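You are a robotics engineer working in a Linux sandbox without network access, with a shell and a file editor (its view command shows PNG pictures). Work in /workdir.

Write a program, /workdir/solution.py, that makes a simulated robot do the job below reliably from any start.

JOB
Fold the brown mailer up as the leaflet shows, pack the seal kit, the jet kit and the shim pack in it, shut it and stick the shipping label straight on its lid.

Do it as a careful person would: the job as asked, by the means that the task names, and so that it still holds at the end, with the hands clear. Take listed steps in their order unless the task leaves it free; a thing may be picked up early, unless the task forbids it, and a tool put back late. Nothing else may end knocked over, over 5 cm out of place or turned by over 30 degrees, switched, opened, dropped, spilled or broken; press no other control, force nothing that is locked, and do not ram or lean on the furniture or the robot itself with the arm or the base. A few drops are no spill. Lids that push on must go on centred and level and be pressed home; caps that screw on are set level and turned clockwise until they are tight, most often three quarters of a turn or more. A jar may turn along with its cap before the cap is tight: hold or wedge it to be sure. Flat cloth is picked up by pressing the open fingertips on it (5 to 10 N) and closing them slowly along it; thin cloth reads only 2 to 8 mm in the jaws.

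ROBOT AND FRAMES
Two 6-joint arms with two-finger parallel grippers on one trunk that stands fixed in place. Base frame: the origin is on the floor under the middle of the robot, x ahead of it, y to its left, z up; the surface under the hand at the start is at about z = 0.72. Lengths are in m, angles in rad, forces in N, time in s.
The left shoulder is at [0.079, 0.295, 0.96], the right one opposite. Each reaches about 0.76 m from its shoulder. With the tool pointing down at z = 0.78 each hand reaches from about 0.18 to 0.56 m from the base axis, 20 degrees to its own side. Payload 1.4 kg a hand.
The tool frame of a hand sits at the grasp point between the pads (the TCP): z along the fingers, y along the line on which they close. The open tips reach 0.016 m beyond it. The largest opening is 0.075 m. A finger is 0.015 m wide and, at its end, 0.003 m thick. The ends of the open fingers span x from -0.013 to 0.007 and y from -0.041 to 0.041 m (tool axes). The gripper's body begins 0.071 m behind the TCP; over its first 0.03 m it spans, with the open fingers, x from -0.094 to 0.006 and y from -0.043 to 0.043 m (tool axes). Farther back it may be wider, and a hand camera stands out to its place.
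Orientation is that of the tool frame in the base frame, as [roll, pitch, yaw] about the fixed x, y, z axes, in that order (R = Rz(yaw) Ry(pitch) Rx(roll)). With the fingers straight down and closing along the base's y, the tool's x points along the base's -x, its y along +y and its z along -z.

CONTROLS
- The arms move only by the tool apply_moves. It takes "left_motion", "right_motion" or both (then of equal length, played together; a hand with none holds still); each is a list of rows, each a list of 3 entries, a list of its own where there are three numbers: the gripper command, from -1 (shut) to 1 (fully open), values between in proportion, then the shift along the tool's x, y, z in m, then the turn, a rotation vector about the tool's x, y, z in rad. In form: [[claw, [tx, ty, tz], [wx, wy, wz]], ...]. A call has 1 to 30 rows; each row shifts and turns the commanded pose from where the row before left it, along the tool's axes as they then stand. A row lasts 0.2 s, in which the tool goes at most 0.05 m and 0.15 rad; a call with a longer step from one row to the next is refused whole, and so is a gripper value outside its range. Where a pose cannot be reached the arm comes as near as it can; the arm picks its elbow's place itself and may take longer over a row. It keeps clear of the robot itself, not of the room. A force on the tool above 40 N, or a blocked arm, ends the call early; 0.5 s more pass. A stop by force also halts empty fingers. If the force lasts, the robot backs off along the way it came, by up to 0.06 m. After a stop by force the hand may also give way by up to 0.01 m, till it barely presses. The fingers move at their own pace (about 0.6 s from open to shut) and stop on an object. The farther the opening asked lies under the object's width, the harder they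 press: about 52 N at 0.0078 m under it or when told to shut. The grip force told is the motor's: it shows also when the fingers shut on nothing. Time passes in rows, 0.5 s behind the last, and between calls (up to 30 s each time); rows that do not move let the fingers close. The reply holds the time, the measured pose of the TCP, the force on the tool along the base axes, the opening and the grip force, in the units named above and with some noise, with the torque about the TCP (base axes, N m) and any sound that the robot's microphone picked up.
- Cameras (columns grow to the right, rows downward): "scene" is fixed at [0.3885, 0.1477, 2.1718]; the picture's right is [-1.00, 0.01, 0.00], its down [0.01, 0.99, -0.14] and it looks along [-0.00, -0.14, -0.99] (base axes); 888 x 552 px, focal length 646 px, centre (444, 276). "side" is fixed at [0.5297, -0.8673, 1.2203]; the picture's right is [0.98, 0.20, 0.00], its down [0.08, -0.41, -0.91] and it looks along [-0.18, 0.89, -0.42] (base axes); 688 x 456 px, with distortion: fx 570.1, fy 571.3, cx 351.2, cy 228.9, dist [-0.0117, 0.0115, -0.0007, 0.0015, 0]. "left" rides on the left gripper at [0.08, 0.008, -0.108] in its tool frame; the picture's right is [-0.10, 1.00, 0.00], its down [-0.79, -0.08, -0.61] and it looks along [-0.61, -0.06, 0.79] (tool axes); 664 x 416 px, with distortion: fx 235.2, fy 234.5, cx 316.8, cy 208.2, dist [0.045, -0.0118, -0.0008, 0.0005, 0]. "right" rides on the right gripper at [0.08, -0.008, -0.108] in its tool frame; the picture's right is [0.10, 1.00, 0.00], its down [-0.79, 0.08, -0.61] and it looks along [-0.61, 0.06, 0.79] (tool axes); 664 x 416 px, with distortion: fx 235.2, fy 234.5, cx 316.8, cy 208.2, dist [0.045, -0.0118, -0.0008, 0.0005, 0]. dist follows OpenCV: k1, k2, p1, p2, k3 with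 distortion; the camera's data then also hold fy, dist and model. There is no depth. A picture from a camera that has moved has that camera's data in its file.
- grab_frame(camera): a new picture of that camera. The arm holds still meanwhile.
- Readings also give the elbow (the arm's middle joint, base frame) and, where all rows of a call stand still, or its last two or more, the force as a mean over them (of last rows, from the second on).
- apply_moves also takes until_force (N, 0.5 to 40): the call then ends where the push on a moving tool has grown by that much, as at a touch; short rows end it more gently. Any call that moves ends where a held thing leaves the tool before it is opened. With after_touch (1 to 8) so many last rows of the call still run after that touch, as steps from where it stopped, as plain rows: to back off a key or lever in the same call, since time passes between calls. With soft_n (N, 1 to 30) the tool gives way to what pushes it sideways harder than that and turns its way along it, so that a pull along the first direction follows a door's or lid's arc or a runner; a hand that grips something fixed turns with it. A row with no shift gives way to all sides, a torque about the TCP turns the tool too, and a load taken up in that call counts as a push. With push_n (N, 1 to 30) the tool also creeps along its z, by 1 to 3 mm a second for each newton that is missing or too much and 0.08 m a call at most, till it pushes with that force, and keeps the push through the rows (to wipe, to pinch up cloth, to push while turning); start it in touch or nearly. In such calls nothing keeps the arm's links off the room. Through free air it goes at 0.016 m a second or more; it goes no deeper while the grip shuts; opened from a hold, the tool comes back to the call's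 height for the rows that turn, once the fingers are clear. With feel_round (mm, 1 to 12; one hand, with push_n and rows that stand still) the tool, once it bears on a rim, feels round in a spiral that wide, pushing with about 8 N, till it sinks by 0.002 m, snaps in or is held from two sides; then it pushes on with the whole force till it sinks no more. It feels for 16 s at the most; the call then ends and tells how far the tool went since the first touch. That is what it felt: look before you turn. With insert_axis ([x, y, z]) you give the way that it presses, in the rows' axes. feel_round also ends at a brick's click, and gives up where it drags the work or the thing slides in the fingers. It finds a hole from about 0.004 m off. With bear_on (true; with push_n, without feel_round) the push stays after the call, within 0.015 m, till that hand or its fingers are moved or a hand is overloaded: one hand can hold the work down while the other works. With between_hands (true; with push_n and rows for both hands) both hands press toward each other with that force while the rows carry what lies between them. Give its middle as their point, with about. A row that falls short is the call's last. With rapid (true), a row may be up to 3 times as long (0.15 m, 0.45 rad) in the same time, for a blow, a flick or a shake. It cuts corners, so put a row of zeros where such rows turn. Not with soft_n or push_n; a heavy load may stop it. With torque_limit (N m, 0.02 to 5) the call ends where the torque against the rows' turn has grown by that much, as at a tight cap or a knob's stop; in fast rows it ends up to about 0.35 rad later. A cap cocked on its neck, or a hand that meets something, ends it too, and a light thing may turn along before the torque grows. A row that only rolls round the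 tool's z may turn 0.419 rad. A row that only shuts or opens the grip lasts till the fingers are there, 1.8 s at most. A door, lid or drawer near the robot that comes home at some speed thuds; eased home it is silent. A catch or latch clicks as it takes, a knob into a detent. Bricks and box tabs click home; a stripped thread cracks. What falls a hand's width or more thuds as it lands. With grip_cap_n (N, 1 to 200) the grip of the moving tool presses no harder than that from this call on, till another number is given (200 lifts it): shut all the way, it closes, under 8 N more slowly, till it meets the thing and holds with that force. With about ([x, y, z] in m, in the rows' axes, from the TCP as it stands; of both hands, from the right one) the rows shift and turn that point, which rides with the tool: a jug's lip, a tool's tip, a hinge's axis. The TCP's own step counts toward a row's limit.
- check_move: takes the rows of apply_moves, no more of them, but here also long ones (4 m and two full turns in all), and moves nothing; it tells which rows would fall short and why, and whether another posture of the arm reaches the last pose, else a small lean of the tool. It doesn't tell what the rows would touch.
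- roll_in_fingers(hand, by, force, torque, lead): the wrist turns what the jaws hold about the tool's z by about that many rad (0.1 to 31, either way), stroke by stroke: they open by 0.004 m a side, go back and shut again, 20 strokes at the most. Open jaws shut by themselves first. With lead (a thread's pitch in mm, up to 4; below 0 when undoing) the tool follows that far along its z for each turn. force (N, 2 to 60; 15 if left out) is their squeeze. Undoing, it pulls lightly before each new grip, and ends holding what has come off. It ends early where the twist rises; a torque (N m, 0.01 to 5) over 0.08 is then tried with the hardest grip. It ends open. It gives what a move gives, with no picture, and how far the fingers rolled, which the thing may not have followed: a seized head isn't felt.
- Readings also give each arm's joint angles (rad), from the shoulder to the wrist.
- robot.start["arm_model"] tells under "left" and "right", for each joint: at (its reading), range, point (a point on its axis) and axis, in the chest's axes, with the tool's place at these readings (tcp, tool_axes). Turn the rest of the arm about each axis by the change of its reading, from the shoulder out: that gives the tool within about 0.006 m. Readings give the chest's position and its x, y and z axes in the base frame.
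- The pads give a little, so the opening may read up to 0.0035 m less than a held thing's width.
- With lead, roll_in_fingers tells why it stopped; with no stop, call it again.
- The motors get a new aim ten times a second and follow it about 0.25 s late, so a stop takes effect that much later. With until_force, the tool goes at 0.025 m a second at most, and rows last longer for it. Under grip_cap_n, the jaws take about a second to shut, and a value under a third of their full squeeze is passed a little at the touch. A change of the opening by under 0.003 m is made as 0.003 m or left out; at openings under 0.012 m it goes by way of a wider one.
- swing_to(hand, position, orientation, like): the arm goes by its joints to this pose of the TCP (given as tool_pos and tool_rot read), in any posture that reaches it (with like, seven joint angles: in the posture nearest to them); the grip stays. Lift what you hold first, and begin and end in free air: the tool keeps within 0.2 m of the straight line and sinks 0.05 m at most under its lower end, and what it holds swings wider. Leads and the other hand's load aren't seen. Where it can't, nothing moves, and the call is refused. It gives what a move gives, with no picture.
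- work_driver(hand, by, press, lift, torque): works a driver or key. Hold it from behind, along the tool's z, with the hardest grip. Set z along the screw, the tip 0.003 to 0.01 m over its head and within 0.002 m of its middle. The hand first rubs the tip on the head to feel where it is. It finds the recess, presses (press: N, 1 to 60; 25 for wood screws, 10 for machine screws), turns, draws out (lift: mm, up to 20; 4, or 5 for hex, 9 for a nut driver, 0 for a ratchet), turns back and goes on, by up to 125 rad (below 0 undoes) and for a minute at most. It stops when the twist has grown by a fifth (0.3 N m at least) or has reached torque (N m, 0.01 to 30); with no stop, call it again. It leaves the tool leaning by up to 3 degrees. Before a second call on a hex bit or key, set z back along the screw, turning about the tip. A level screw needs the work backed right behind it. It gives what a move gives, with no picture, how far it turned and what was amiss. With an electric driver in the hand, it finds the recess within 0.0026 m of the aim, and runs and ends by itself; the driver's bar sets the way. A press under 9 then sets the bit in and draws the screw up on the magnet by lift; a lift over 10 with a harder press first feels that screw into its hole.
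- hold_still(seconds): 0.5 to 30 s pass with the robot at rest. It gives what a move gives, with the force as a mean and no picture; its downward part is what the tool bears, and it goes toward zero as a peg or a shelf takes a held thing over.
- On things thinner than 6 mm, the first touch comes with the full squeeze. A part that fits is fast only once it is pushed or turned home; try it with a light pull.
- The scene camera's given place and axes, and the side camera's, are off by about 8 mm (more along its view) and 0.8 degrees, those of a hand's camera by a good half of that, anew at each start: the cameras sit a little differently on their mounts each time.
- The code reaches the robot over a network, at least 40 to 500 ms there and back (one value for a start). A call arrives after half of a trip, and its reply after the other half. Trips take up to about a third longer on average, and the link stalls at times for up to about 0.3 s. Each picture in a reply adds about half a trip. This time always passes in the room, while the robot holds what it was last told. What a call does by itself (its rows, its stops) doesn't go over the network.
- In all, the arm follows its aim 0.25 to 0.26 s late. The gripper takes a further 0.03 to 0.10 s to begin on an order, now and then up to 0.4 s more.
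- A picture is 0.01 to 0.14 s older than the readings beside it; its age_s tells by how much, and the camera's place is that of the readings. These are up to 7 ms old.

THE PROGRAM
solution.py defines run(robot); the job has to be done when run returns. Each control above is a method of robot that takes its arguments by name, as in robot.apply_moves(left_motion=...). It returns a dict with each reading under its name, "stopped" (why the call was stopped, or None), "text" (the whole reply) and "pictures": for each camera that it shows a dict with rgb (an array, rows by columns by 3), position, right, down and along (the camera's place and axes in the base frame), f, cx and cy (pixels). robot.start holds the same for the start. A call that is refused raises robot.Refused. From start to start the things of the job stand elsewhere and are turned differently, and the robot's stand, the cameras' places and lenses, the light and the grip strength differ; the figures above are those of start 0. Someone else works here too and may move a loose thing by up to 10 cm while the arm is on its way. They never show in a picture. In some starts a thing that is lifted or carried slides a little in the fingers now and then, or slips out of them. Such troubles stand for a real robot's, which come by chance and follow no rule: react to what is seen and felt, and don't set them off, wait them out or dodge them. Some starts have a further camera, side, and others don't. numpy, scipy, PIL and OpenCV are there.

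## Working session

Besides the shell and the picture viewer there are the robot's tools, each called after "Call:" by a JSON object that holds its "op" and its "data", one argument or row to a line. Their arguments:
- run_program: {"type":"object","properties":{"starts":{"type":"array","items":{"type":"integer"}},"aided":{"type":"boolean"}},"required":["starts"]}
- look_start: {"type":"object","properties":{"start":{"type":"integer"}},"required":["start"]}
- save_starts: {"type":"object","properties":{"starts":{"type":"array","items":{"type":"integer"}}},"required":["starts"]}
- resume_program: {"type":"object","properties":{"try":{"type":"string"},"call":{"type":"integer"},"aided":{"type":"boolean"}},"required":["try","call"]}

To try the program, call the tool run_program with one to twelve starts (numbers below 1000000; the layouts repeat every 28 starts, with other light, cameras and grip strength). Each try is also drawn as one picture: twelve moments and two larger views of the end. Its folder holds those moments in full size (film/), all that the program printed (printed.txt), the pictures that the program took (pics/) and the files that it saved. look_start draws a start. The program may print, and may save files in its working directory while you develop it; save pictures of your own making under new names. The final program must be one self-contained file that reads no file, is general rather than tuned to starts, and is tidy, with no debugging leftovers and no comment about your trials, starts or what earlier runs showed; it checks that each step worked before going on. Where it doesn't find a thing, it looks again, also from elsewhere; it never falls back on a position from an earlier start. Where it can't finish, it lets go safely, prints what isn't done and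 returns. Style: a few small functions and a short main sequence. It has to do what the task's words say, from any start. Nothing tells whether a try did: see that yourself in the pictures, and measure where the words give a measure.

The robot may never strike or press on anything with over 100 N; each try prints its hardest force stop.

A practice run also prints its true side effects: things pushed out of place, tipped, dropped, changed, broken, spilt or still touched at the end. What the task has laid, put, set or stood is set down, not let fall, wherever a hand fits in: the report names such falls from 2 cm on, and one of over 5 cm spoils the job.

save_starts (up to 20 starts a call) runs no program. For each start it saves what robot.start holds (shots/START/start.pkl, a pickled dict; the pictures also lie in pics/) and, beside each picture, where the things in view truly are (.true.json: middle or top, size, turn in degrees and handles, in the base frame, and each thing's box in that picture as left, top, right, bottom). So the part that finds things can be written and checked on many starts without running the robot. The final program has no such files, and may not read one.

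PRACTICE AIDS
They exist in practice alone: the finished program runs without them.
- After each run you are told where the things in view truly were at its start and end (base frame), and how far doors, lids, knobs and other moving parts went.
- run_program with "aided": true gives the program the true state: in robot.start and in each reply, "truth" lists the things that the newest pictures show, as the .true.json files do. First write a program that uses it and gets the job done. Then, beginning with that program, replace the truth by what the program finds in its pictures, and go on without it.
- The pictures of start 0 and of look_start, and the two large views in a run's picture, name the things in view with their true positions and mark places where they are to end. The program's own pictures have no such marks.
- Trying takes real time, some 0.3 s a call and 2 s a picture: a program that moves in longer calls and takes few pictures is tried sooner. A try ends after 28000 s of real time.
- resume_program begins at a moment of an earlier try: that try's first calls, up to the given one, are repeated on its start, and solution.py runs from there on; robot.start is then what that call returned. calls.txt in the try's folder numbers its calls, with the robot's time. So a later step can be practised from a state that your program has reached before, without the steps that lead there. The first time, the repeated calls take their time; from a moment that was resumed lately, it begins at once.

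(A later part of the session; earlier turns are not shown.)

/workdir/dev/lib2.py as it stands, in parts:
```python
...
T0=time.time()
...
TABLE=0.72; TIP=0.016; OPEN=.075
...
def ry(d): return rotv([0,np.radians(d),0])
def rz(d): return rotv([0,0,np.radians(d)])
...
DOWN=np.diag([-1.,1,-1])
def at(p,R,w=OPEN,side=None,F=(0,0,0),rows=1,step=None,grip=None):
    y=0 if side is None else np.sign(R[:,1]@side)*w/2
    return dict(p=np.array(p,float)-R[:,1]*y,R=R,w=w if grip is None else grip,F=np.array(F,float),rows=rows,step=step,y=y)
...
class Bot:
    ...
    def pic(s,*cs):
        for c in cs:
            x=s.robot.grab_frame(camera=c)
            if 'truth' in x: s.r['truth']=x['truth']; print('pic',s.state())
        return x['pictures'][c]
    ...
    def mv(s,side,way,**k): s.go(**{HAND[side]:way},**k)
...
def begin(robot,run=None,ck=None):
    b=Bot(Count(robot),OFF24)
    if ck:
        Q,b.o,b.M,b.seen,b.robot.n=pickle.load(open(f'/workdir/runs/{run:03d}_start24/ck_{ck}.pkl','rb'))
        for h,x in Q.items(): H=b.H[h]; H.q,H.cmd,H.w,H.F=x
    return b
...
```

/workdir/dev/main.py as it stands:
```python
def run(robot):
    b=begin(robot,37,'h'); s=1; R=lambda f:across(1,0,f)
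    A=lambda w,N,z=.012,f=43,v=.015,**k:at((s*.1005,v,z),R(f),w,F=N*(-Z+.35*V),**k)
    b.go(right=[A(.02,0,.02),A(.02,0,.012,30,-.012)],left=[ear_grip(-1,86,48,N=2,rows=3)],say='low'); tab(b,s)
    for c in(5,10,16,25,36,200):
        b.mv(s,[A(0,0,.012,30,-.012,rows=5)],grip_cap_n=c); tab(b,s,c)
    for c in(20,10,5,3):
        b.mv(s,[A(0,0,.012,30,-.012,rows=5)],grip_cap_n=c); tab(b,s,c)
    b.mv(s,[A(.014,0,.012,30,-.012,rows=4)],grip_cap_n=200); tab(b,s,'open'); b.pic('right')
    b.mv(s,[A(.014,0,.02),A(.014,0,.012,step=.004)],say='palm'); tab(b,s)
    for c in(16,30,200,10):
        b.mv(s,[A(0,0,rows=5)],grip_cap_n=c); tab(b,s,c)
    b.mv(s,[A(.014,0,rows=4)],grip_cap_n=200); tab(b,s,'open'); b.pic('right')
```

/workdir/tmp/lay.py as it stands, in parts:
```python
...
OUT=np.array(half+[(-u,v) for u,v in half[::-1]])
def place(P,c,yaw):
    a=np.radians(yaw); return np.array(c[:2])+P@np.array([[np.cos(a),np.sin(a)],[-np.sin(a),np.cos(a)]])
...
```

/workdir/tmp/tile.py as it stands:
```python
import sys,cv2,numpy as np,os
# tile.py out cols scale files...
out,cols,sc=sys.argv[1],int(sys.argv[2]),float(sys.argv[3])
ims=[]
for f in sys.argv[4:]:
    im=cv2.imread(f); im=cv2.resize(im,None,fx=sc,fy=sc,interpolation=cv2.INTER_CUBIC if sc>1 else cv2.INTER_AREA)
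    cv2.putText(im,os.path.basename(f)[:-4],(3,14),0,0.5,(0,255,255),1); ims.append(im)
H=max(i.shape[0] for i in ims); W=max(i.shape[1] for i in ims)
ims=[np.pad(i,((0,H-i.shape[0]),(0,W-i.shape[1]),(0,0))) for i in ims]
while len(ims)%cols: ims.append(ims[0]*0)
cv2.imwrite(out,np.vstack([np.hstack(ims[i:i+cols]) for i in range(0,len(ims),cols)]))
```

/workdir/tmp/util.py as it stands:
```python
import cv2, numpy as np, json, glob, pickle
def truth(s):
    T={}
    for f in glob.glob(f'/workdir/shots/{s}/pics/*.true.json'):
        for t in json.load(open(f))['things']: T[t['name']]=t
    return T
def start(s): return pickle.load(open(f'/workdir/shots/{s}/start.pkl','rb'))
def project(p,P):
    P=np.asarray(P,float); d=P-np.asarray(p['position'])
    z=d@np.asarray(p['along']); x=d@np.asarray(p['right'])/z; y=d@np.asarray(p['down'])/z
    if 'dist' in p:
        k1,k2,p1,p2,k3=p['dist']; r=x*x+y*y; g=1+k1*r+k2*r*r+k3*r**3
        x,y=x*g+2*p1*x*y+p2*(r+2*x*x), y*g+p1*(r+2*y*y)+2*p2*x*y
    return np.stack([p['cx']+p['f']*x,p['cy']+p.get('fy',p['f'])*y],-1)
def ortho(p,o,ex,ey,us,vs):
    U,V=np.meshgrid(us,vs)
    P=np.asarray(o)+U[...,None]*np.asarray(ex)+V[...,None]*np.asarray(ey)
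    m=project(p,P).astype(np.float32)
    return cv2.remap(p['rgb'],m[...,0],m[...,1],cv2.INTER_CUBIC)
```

View /workdir/tmp/a.png

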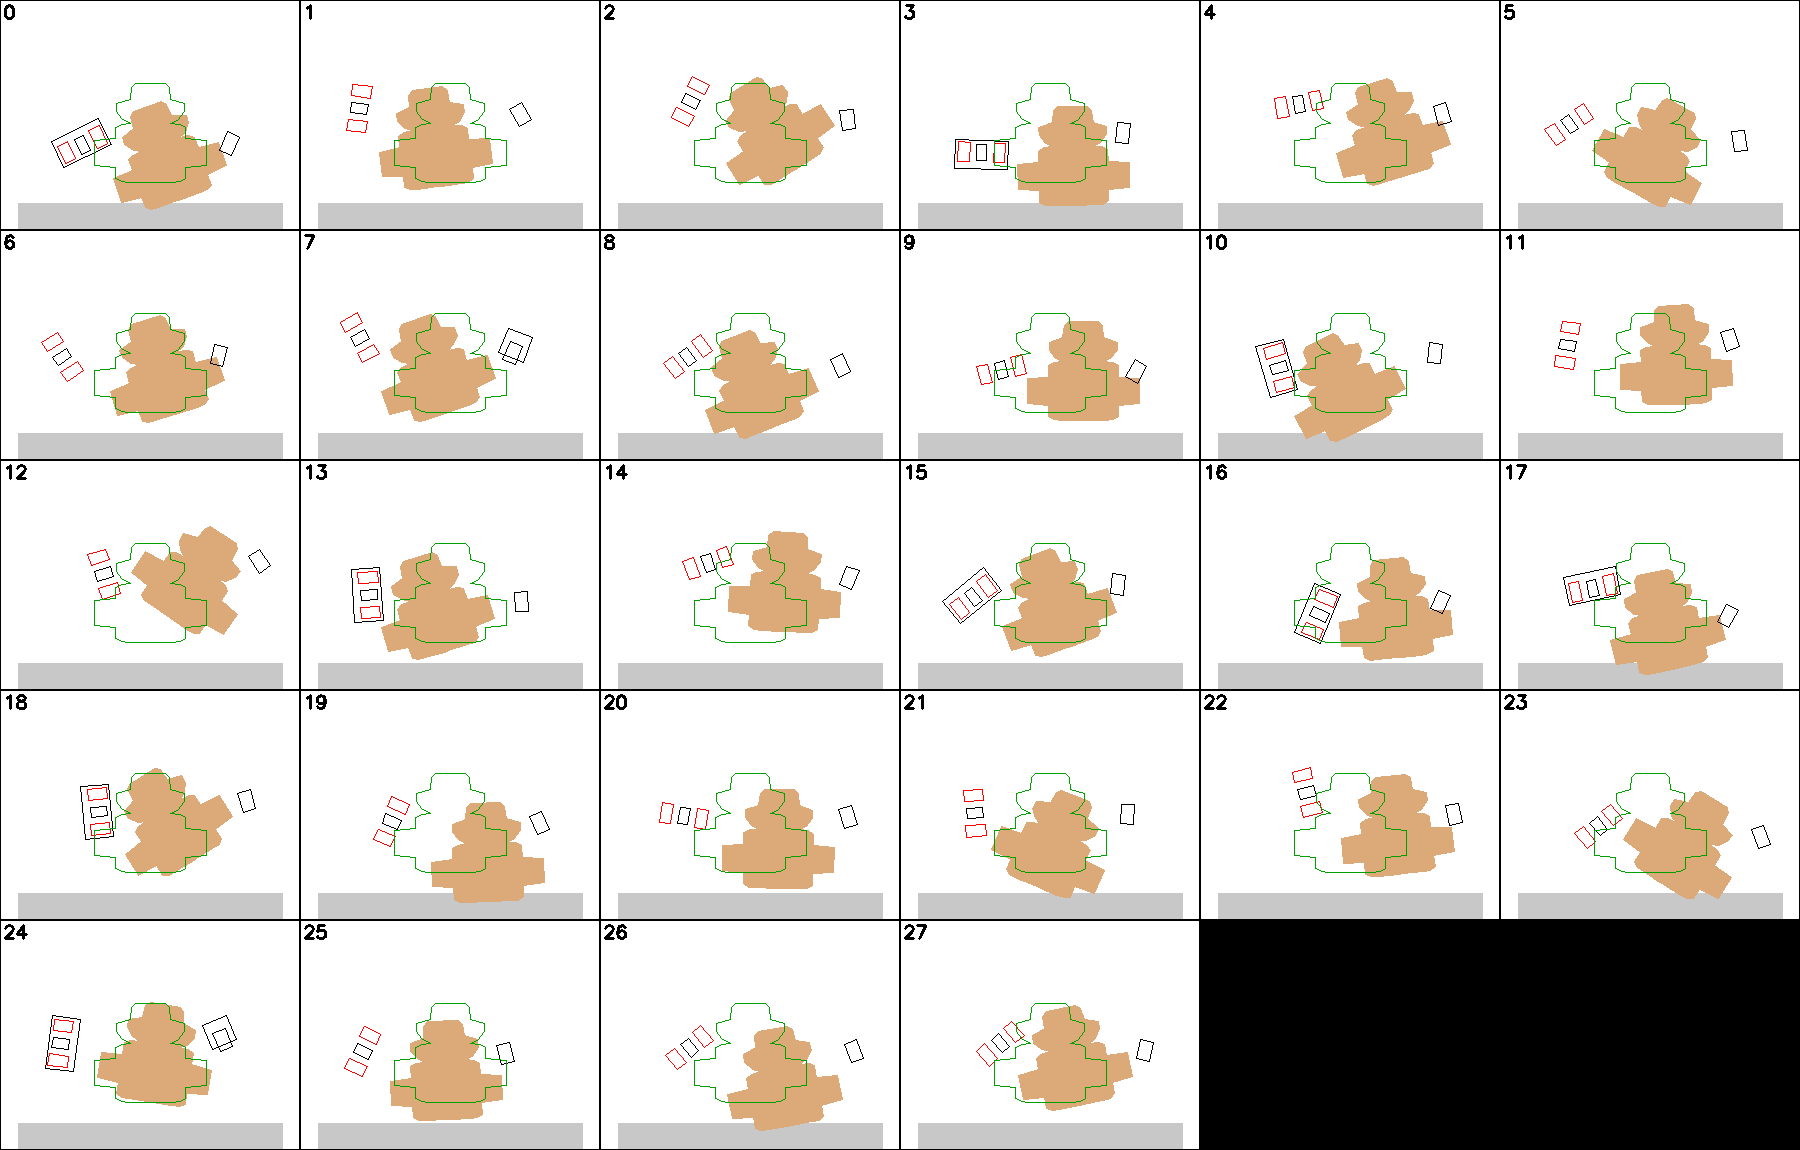

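```bash
cd /workdir; python3 - <<'E'
import sys; sys.path.insert(0,'tmp')
from util import *
ims=[]
def crop(s,cam,name,r=70,k=3):
    p=start(s)['pictures'].get(cam)
    if p is None: return
    t=truth(s)[name]; c=project(p,t['centre']).astype(int)
    im=cv2.copyMakeBorder(p['rgb'],200,200,200,200,0)[c[1]+200-r:c[1]+200+r,c[0]+200-r:c[0]+200+r]
    if im.shape[:2]==(2*r,2*r): ims.append(cv2.resize(im[...,::-1],(450,450),interpolation=cv2.INTER_CUBIC))
crop(3,'left','shim pack',150); crop(16,'left','shim pack',150); crop(3,'scene','shim pack',70); crop(0,'side','shipping label',110); crop(25,'right','shipping label',110); crop(0,'scene','shipping label',50)
print(len(ims)); ims+=[ims[0]*0]*(6-len(ims))
cv2.imwrite('tmp/a.png',np.vstack([np.hstack(ims[:3]),np.hstack(ims[3:])]))
for s in (3,24):
  for n,t in truth(s).items():
    if not n.startswith('brown'): print(t)
E
```

```text
6
{'name': 'seal kit', 'centre': [0.385, 0.393, 0.74], 'size': [0.09, 0.052, 0.016], 'yaw': 178.0, 'tilt': 0, 'foot_top_z': [0.732, 0.748], 'box': [442, 72, 512, 148]}
{'name': 'jet kit', 'centre': [0.379, 0.233, 0.74], 'size': [0.085, 0.05, 0.016], 'yaw': 178.0, 'tilt': 0, 'foot_top_z': [0.732, 0.748], 'box': [335, 85, 376, 154]}
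{'name': 'shim pack', 'centre': [0.382, 0.313, 0.74], 'size': [0.075, 0.045, 0.016], 'yaw': 178.0, 'tilt': 0, 'foot_top_z': [0.732, 0.748], 'box': [391, 84, 439, 147]}
{'name': 'shipping label', 'centre': [0.471, -0.33, 0.795], 'size': [0.06, 0.09, 0.0], 'yaw': -95.0, 'tilt': 0, 'foot_top_z': [0.794, 0.796], 'box': [-36, 208, 21, 254]}
{'name': 'parts order board', 'centre': [0.372, 0.314, 0.734], 'size': [0.24, 0.13, 0.028], 'yaw': 88.0, 'tilt': 0, 'foot_top_z': [0.72, 0.748], 'box': [322, 40, 537, 158]}
{'name': 'seal kit', 'centre': [0.435, 0.419, 0.74], 'size': [0.09, 0.052, 0.016], 'yaw': -98.0, 'tilt': 0, 'foot_top_z': [0.732, 0.748], 'box': [254, 204, 293, 233]}
{'name': 'jet kit', 'centre': [0.593, 0.397, 0.74], 'size': [0.085, 0.05, 0.016], 'yaw': -98.0, 'tilt': 0, 'foot_top_z': [0.732, 0.748], 'box': [254, 260, 287, 282]}
{'name': 'shim pack', 'centre': [0.514, 0.408, 0.74], 'size': [0.075, 0.045, 0.016], 'yaw': -98.0, 'tilt': 0, 'foot_top_z': [0.732, 0.748], 'box': [254, 236, 287, 259]}
{'name': 'shipping label', 'centre': [0.529, -0.328, 0.795], 'size': [0.06, 0.09, 0.0], 'yaw': -68.0, 'tilt': 0, 'foot_top_z': [0.794, 0.796]}
{'name': 'label feeder', 'centre': [0.564, -0.314, 0.757], 'size': [0.12, 0.118, 0.075], 'yaw': -68.0, 'tilt': 0, 'foot_top_z': [0.72, 0.795], 'box': [-36, 256, -12, 288]}
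{'name': 'parts order board', 'centre': [0.512, 0.398, 0.734], 'size': [0.24, 0.13, 0.028], 'yaw': 172.0, 'tilt': 0, 'foot_top_z': [0.72, 0.748], 'box': [224, 191, 300, 280]}
```

View /workdir/tmp/a.png

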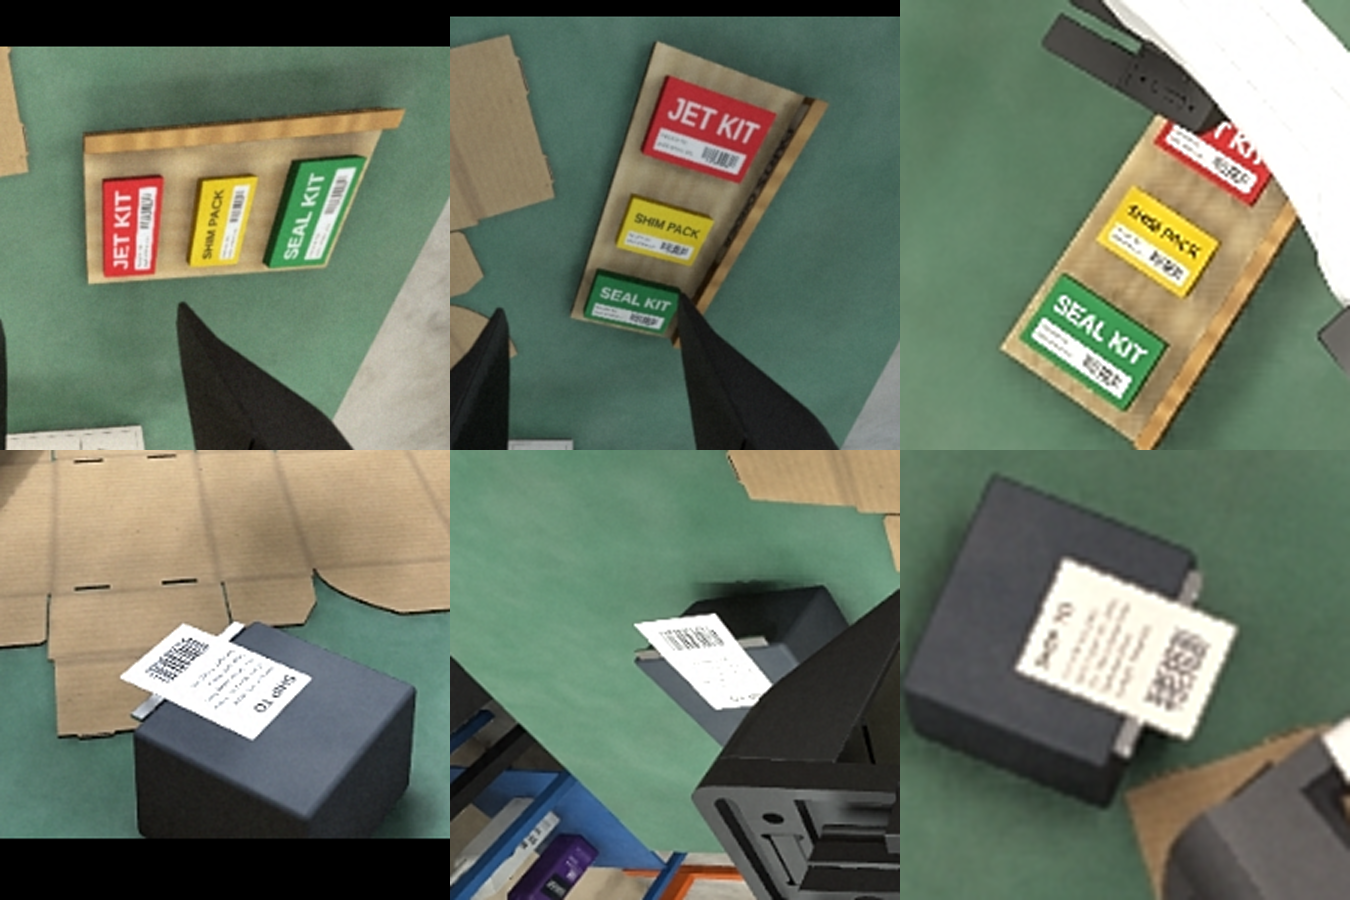

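```bash
cd /workdir
dev/mk <<'E'
def look(b,*ns):
    for t in b.r.get('truth',[]):
        if t['name'] in ns: print('   ',t['name'][:8],t['centre'],t['yaw'],t['tilt'],t['foot_top_z'],end='')
    print(' real',round(time.time()-T0,1),'sim',b.r['time_s'])
def run(robot):
    b=begin(robot); b.o=np.array([0,0,TABLE]); b.M=np.eye(3); print(time.strftime('%X'))
    b.state=lambda:''
    rail=np.array([.503,.339,.016]); R=rz(-8)@ry(-8)@DOWN
    b.mv(-1,[at(rail+.08*Z,R,.03),at(rail,R,.03),at(rail,R,0,rows=4)],say='rail'); look(b,'parts order board')
    b.mv(-1,[at(rail+(0,.04,0),R,0,F=(0,8,0),rows=6)],say='pull'); look(b,'parts order board','shim pack')
    b.mv(-1,[at(rail,R,0,rows=4),at(rail,R,.03,rows=3),at(rail+.1*Z,R,.03)],say='back'); look(b,'parts order board','shim pack')
    M=rz(22); c=np.array([.529,-.328,.075]); G=lambda p:ry(p-90)@rz(-90)@DOWN
    L=lambda d,z,w,p=25,**k:at(c+M@[d,0,z],M@G(p),w,**k)
    b.mv(1,[L(-.09,.08,.03,60),L(-.075,.02,.03),L(-.031,0,.03,step=.015)],say='label'); b.pic('right','side')
    b.mv(1,[L(-.031,0,0,rows=4)],say='pinch'); look(b,'shipping label')
    b.mv(1,[L(-.04,.015,0,step=.005),L(-.06,.07,0)],say='lift'); b.pic('right','side'); look(b,'shipping label')
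    M2=rz(-9); c2=np.array([.377,-.019,.003])+M2@[.12,0,0]
    P=lambda d,z,w,p=35,**k:at(c2+M2@[d,0,z],M2@G(p),w,**k)
    b.mv(1,[P(-.031,.14,0),P(-.02,.07,0)],say='over'); b.pic('side'); look(b,'shipping label')
    b.mv(1,[P(-.02,.04,0,step=.01),P(-.028,.02,0,step=.008),P(-.031,.003,0,step=.008)],say='lay'); b.pic('side','right'); look(b,'shipping label')
    b.mv(1,[P(-.031,.006,.012,rows=3),P(-.08,.012,.012,step=.008)],say='slide'); b.pic('side','right'); look(b,'shipping label')
    R=ry(-15)@DOWN; f=np.array([.564,-.314,.04])
    b.mv(1,[P(-.08,.15,0),at(f+M@[0,.09,.1],M@R,0),at(f+M@[0,.08,0],M@R,0),at(f+M@[0,.03,0],M@R,0,F=M@[0,-8,0],step=.01)],say='push'); look(b,'label feeder')
    b.mv(1,[at(f+M@[0,.09,0],M@R,0),at(f+M@[0,.09,.1],M@R,0)],say='off'); b.pic('scene'); look(b,'label feeder','shipping label'); print(time.strftime('%X'))
E
```

```text
['pic ', '    shipping [0.529,', '']
['run:250', 'mv:133', 'go:87', 'plan:58'] RuntimeError('right cannot reach [ 0.4658 -0.0647  0.8632] 0.0018750654868892596 [ 0.6925  0.327   2.3454 -0.3815  2.1559  2.0295]')

mock time 21 calls 6
```

```bash
cd /workdir; sed 's/ry(p-90)@rz(-90)@DOWN/ry(p-90)@rz(90)@DOWN/' dev/main.py > /tmp/m.py; dev/mk < /tmp/m.py
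```

```text
['back l 210,508,236 e', '    shim pac [0.514,', '']
['run:245', 'mv:133', 'go:87', 'plan:58'] RuntimeError('right cannot reach [ 0.4456 -0.3617  0.875 ] 0.03198250353263358 [-0.1867  0.0519  2.2657  0.3286  1.2519 -2.0295]')

mock time 9 calls 3
```

```bash
cd /workdir; sed 's/L(-.09,.08,.03,60)/L(-.07,.12,.03,30)/' dev/main.py > /tmp/m.py; dev/mk < /tmp/m.py
```

```text
mock time 45 calls 11
```

Call:
{"op": "run_program", "data": {
  "starts": [24,52],
  "aided": true
}}

```text
start 24: the program ran to its end; ended at 39 s after 32 calls; force stops 0; side effects: post label is still touched; picture: runs/042_start24/film.png
truly, at the start (base frame, m): brown mailer middle [0.377, -0.019, 0.721], turned -99.0 degrees; seal kit middle [0.435, 0.419, 0.74], turned -98.0 degrees; brown mailer inside top [0.381, -0.02, 0.723], turned -99.0 degrees; jet kit middle [0.593, 0.397, 0.74], turned -98.0 degrees; shim pack middle [0.514, 0.408, 0.74], turned -98.0 degrees; shipping label middle [0.529, -0.328, 0.795], turned -68.0 degrees; label feeder middle [0.564, -0.314, 0.757], turned -68.0 degrees; brown mailer right inner wall middle [0.344, -0.233, 0.721], turned to 0.0 degrees (shut 90.0, open 0.0); brown mailer right wall top middle [0.35, -0.195, 0.721], turned to 0.0 degrees (shut 90.0, open 0.0); brown mailer right outer wall middle [0.356, -0.157, 0.721], turned to 0.0 degrees (shut 90.0, open 0.0); brown mailer right back ear middle [0.452, -0.16, 0.721], turned to 0.0 degrees (shut 90.0, open 0.0); brown mailer right lid wing middle [0.55, -0.166, 0.721], turned to 0.0 degrees (shut 90.0, open 0.0); brown mailer right front ear middle [0.263, -0.131, 0.721], turned to -0.0 degrees (shut 90.0, open 0.0); parts order board middle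 [0.512, 0.398, 0.734], turned 172.0 degrees; brown mailer left inner wall middle [0.41, 0.194, 0.721], turned to 0.0 degrees (shut 90.0, open 0.0)
truly, at the end (base frame, m): brown mailer middle [0.297, -0.006, 0.722], turned -100.0 degrees; seal kit middle [0.433, 0.439, 0.74], turned -98.0 degrees; brown mailer inside top [0.301, -0.007, 0.723], turned -100.0 degrees; jet kit middle [0.591, 0.418, 0.74], turned -98.0 degrees; shim pack middle [0.512, 0.429, 0.74], turned -98.0 degrees; shipping label middle [0.534, -0.222, 0.833], turned -157.0 degrees; parts order board middle [0.511, 0.419, 0.734], turned 172.0 degrees; label feeder middle [0.564, -0.314, 0.757], turned -68.0 degrees; brown mailer right lid wing middle [0.467, -0.155, 0.722], turned to 0.0 degrees (shut 90.0, open 0.0); brown mailer right back ear middle [0.37, -0.148, 0.722], turned to 0.0 degrees (shut 90.0, open 0.0); brown mailer tuck flap middle [0.577, -0.053, 0.722], turned to 0.1 degrees (shut 90.0, open 0.0); brown mailer lid middle [0.487, -0.038, 0.722], turned to -0.1 degrees (shut 90.0, open 0.0); brown mailer left inner wall middle [0.333, 0.207, 0.722], turned to 0.0 degrees (shut 90.0, open 0.0); brown mailer left wall top middle [0.326, 0.169, 0.722], turned to 0.0 degrees (shut 90.0, open 0.0); brown mailer left back ear middle [0.412, 0.104, 0.722], turned to 0.1 degrees (shut 90.0, open 0.0); brown mailer back wall middle [0.393, -0.022, 0.722], turned to 0.0 degrees (shut 90.0, open 0.0)
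truly, parts that move: brown mailer right inner wall turns from 90 (shut) to 0 (open) degrees: 0 at the start, 0 to 0 on the way, 0 at the end; brown mailer right wall top turns from 90 (shut) to 0 (open) degrees: 0 at the start, 0 to 0 on the way, 0 at the end; brown mailer right outer wall turns from 90 (shut) to 0 (open) degrees: 0 at the start, 0 to 0 on the way, -0 at the end; brown mailer right back ear turns from 90 (shut) to 0 (open) degrees: 0 at the start, 0 to 0 on the way, 0 at the end; brown mailer right lid wing turns from 90 (shut) to 0 (open) degrees: 0 at the start, 0 to 0 on the way, 0 at the end; brown mailer right front ear turns from 90 (shut) to 0 (open) degrees: -0 at the start, -0 to -0 on the way, -0 at the end; brown mailer left inner wall turns from 90 (shut) to 0 (open) degrees: 0 at the start, 0 to 0 on the way, 0 at the end; brown mailer left wall top turns from 90 (shut) to 0 (open) degrees: 0 at the start, 0 to 0 on the way, 0 at the end
11:49:57
rail l 505,341,18 e 2,2,2 F -0,-0,0 w12 
    parts or [0.512, 0.398, 0.734] 172.0 0 [0.72, 0.748] real 11.4 sim 5.0
pull l 502,407,19 e -1,28,3 F -4,-1,-2 w12 
    shim pac [0.511, 0.47, 0.742] -97.0 1 [0.733, 0.751]    parts or [0.51, 0.46, 0.735] 173.0 1 [0.72, 0.751] real 17.9 sim 7.1
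back l 500,341,112 e -3,2,-4 F 1,1,-2 w30 
    shim pac [0.512, 0.429, 0.74] -98.0 0 [0.732, 0.748]    parts or [0.511, 0.419, 0.734] 172.0 0 [0.72, 0.748] real 25.9 sim 10.2
label r 500,-339,77 e -1,0,2 F -2,0,1 w30 
pic 
pic 
pinch r 499,-339,75 e -2,0,0 F -3,-0,2 w0 
    shipping [0.53, -0.328, 0.802] -68.0 0 [0.795, 0.808] real 45.5 sim 18.1
lift r 474,-350,144 e 1,0,-1 F 2,1,-4 w0 
pic 
pic 
    shipping [0.5, -0.339, 0.853] -68.0 32 [0.83, 0.876] real 57.1 sim 20.0
over r 474,-35,74 e -1,-1,1 F -2,-1,2 w0 
pic 
    shipping [0.495, -0.037, 0.779] -98.0 42 [0.75, 0.808] real 71.4 sim 23.9
lay r 465,-33,7 e 0,-0,1 F -1,-1,-0 w0 
pic 
pic 
    shipping [0.496, -0.038, 0.732] -98.0 0 [0.723, 0.741] real 90.0 sim 26.9
slide r 417,-26,12 e 1,-0,-3 F 2,1,-2 w12 
pic 
pic 
    shipping [0.446, -0.032, 0.732] -99.0 15 [0.723, 0.741] real 108.3 sim 30.1
push r 543,-261,46 e -10,26,6 F -2,14,1 w0 
    label fe [0.564, -0.314, 0.757] -68.0 0 [0.72, 0.795] real 132.2 sim 36.1
off r 527,-231,134 e -3,-0,-6 F -6,-1,-2 w0 
pic 
    shipping [0.534, -0.223, 0.833] -157.0 90 [0.782, 0.884]    label fe [0.564, -0.314, 0.757] -68.0 0 [0.72, 0.795] real 141.7 sim 38.3
11:52:18

start 52: the program crashed; ended at 20 s after 17 calls; force stops 0; side effects: none; picture: runs/042_start52/film.png
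truly, at the start (base frame, m): brown mailer middle [0.377, -0.019, 0.721], turned -99.0 degrees; seal kit middle [0.435, 0.419, 0.74], turned -98.0 degrees; brown mailer inside top [0.381, -0.02, 0.723], turned -99.0 degrees; jet kit middle [0.593, 0.397, 0.74], turned -98.0 degrees; shim pack middle [0.514, 0.408, 0.74], turned -98.0 degrees; shipping label middle [0.529, -0.328, 0.795], turned -68.0 degrees; brown mailer right front ear middle [0.263, -0.131, 0.721], turned to -0.0 degrees (shut 90.0, open 0.0); brown mailer front wall middle [0.282, -0.005, 0.721], turned to 0.0 degrees (shut 90.0, open 0.0); brown mailer right outer wall middle [0.356, -0.157, 0.721], turned to 0.0 degrees (shut 90.0, open 0.0); brown mailer right wall top middle [0.35, -0.195, 0.721], turned to 0.0 degrees (shut 90.0, open 0.0); brown mailer right inner wall middle [0.344, -0.233, 0.721], turned to 0.0 degrees (shut 90.0, open 0.0); brown mailer left front ear middle [0.302, 0.121, 0.721], turned to -0.0 degrees (shut 90.0, open 0.0); brown mailer right back ear middle [0.452, -0.16, 0.721], turned to 0.0 degrees (shut 90.0, open 0.0); brown mailer back wall middle [0.473, -0.034, 0.721], turned to -0.0 degrees (shut 90.0, open 0.0); brown mailer left outer wall middle [0.399, 0.118, 0.721], turned to 0.0 degrees (shut 90.0, open 0.0); brown mailer left wall top middle [0.405, 0.156, 0.721], turned to 0.0 degrees (shut 90.0, open 0.0)
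truly, at the end (base frame, m): brown mailer middle [0.377, -0.019, 0.721], turned -99.0 degrees; seal kit middle [0.434, 0.44, 0.74], turned -98.0 degrees; brown mailer inside top [0.381, -0.02, 0.723], turned -99.0 degrees; jet kit middle [0.593, 0.418, 0.74], turned -98.0 degrees; shim pack middle [0.513, 0.429, 0.74], turned -98.0 degrees; shipping label middle [0.529, -0.328, 0.795], turned -68.0 degrees; parts order board middle [0.512, 0.42, 0.734], turned 172.0 degrees; brown mailer left inner wall middle [0.41, 0.194, 0.721], turned to 0.0 degrees (shut 90.0, open 0.0); brown mailer front wall middle [0.282, -0.005, 0.721], turned to 0.0 degrees (shut 90.0, open 0.0); brown mailer left outer wall middle [0.399, 0.118, 0.721], turned to 0.0 degrees (shut 90.0, open 0.0); brown mailer left wall top middle [0.405, 0.156, 0.721], turned to 0.0 degrees (shut 90.0, open 0.0); brown mailer left front ear middle [0.302, 0.121, 0.721], turned to -0.0 degrees (shut 90.0, open 0.0); brown mailer back wall middle [0.473, -0.034, 0.721], turned to -0.0 degrees (shut 90.0, open 0.0); brown mailer left back ear middle [0.491, 0.092, 0.721], turned to 0.0 degrees (shut 90.0, open 0.0); brown mailer right outer wall middle [0.356, -0.157, 0.721], turned to 0.0 degrees (shut 90.0, open 0.0); brown mailer right front ear middle [0.263, -0.131, 0.721], turned to -0.0 degrees (shut 90.0, open 0.0)
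truly, parts that move: brown mailer right front ear turns from 90 (shut) to 0 (open) degrees: -0 at the start, -0 to -0 on the way, -0 at the end; brown mailer front wall turns from 90 (shut) to 0 (open) degrees: 0 at the start, 0 to 0 on the way, 0 at the end; brown mailer right outer wall turns from 90 (shut) to 0 (open) degrees: 0 at the start, 0 to 0 on the way, 0 at the end; brown mailer right wall top turns from 90 (shut) to 0 (open) degrees: 0 at the start, 0 to 0 on the way, 0 at the end; brown mailer right inner wall turns from 90 (shut) to 0 (open) degrees: 0 at the start, 0 to 0 on the way, 0 at the end; brown mailer left front ear turns from 90 (shut) to 0 (open) degrees: -0 at the start, -0 to -0 on the way, -0 at the end; brown mailer right back ear turns from 90 (shut) to 0 (open) degrees: 0 at the start, 0 to 0 on the way, 0 at the end; brown mailer back wall turns from 90 (shut) to 0 (open) degrees: -0 at the start, -0 to -0 on the way, -0 at the end
11:49:56
rail l 504,343,10 e 1,4,-6 F -1,-0,4 w12 
    parts or [0.513, 0.399, 0.734] 172.0 0 [0.72, 0.748] real 9.9 sim 4.9
pull l 503,402,10 e -0,23,-6 F -8,-6,4 w12 
    shim pac [0.513, 0.463, 0.743] -97.0 2 [0.733, 0.752]    parts or [0.512, 0.453, 0.736] 173.0 2 [0.72, 0.753] real 16.9 sim 7.0
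back l 500,344,94 e -3,5,-22 F -0,-0,-2 w30 
    shim pac [0.513, 0.429, 0.74] -98.0 0 [0.732, 0.748]    parts or [0.512, 0.42, 0.734] 172.0 0 [0.72, 0.748] real 25.1 sim 9.9
label r 400,46,145 e -101,385,70 F -2,-2,3 w30 
pic 
pic 
pinch r 400,46,146 e -100,386,71 F -0,-0,0 w0 
    shipping [0.529, -0.328, 0.795] -68.0 0 [0.794, 0.796] real 39.0 sim 17.5
lift r 373,35,214 e -100,385,69 F 2,1,-2 w0 
pic 
pic 
    shipping [0.529, -0.328, 0.795] -68.0 0 [0.794, 0.796] real 44.2 sim 19.4
Traceback (most recent call last):
  File "solution.py", line 250, in run
    b.mv(1,[P(-.031,.14,0),P(-.02,.07,0)],say='over'); b.pic('side'); look(b,'shipping label')
    ~~~~^^^^^^^^^^^^^^^^^^^^^^^^^^^^^^^^^^^^^^^^^^^^^
  File "solution.py", line 133, in mv
    def mv(s,side,way,**k): s.go(**{HAND[side]:way},**k)
                            ~~~~^^^^^^^^^^^^^^^^^^^^^^^^
  File "solution.py", line 94, in go
    if 'short' in t: raise RuntimeError(say+t)
                     ^^^^^^^^^^^^^^^^^^^^^^^^^
RuntimeError: overright hand would fall short: row 5, 6, 7, 8, 9, 10 (row 5: the arm would meet the other arm; short by 0.021 m and 0.035 rad; no clear posture reaches the last pose from here)
```

```bash
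cd /workdir
ls runs/042_start24/pics/*.png; python3 tmp/tile.py tmp/a.png 3 0.75 $(ls runs/042_start24/pics/*.png | sed -n '1,9p')
```

```text
runs/042_start24/pics/000_left.png
runs/042_start24/pics/000_right.png
runs/042_start24/pics/000_scene.png
runs/042_start24/pics/000_side.png
runs/042_start24/pics/012_right.png
runs/042_start24/pics/013_side.png
runs/042_start24/pics/018_right.png
runs/042_start24/pics/019_side.png
runs/042_start24/pics/023_side.png
runs/042_start24/pics/026_side.png
runs/042_start24/pics/027_right.png
runs/042_start24/pics/031_side.png
runs/042_start24/pics/032_right.png
runs/042_start24/pics/038_scene.png
```

View /workdir/tmp/a.png

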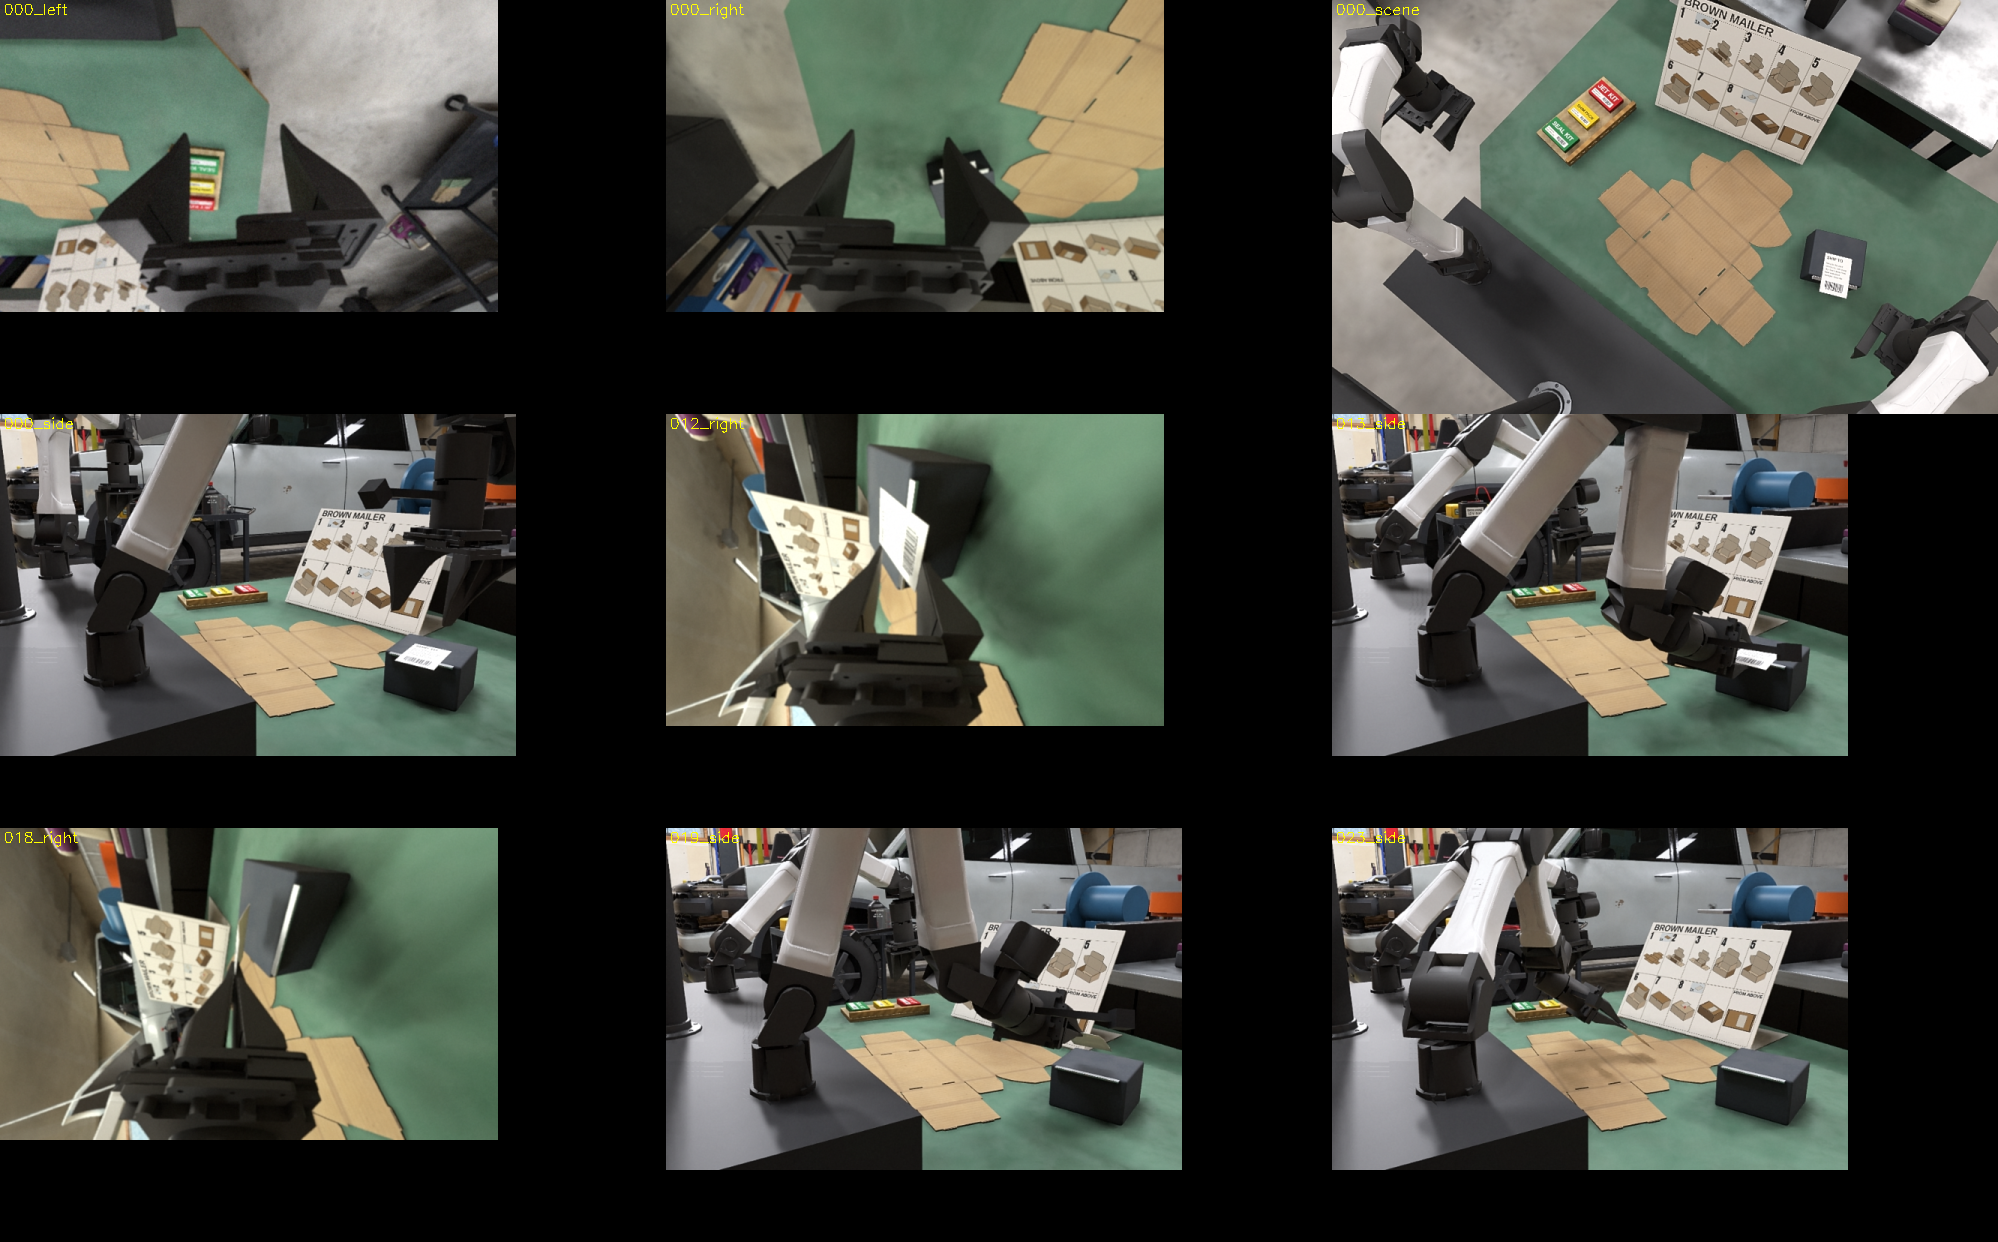

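```bash
cd /workdir; cat > tmp/lay2.py <<'E'
import sys; sys.path.insert(0,'/workdir/tmp')
from lay import *
ims=[]
for s in range(28):
    p=start(s)['pictures']['scene']; k=200
    us=np.arange(-.75,.75,1/k); vs=np.arange(-1.0,-.05,1/k)
    im=np.ascontiguousarray(ortho(p,(0,0,.72),(0,-1,0),(-1,0,0),us,vs)[...,::-1])
    px=lambda P:np.stack([(.75-P[:,1])*k,(1.0-P[:,0])*k],1).round().astype(np.int32)
    cv2.polylines(im,[px(place(OUT,(.38,0),-90))],True,(255,255,0),1)
    cv2.putText(im,str(s),(3,18),0,.6,(0,0,255),2); ims.append(im)
ims+=[ims[0]*0]*2
cv2.imwrite('/workdir/tmp/a.png',np.vstack([np.hstack(ims[i:i+6]) for i in range(0,30,6)]))
E
python3 tmp/lay2.py
```

```text
(no output)
```

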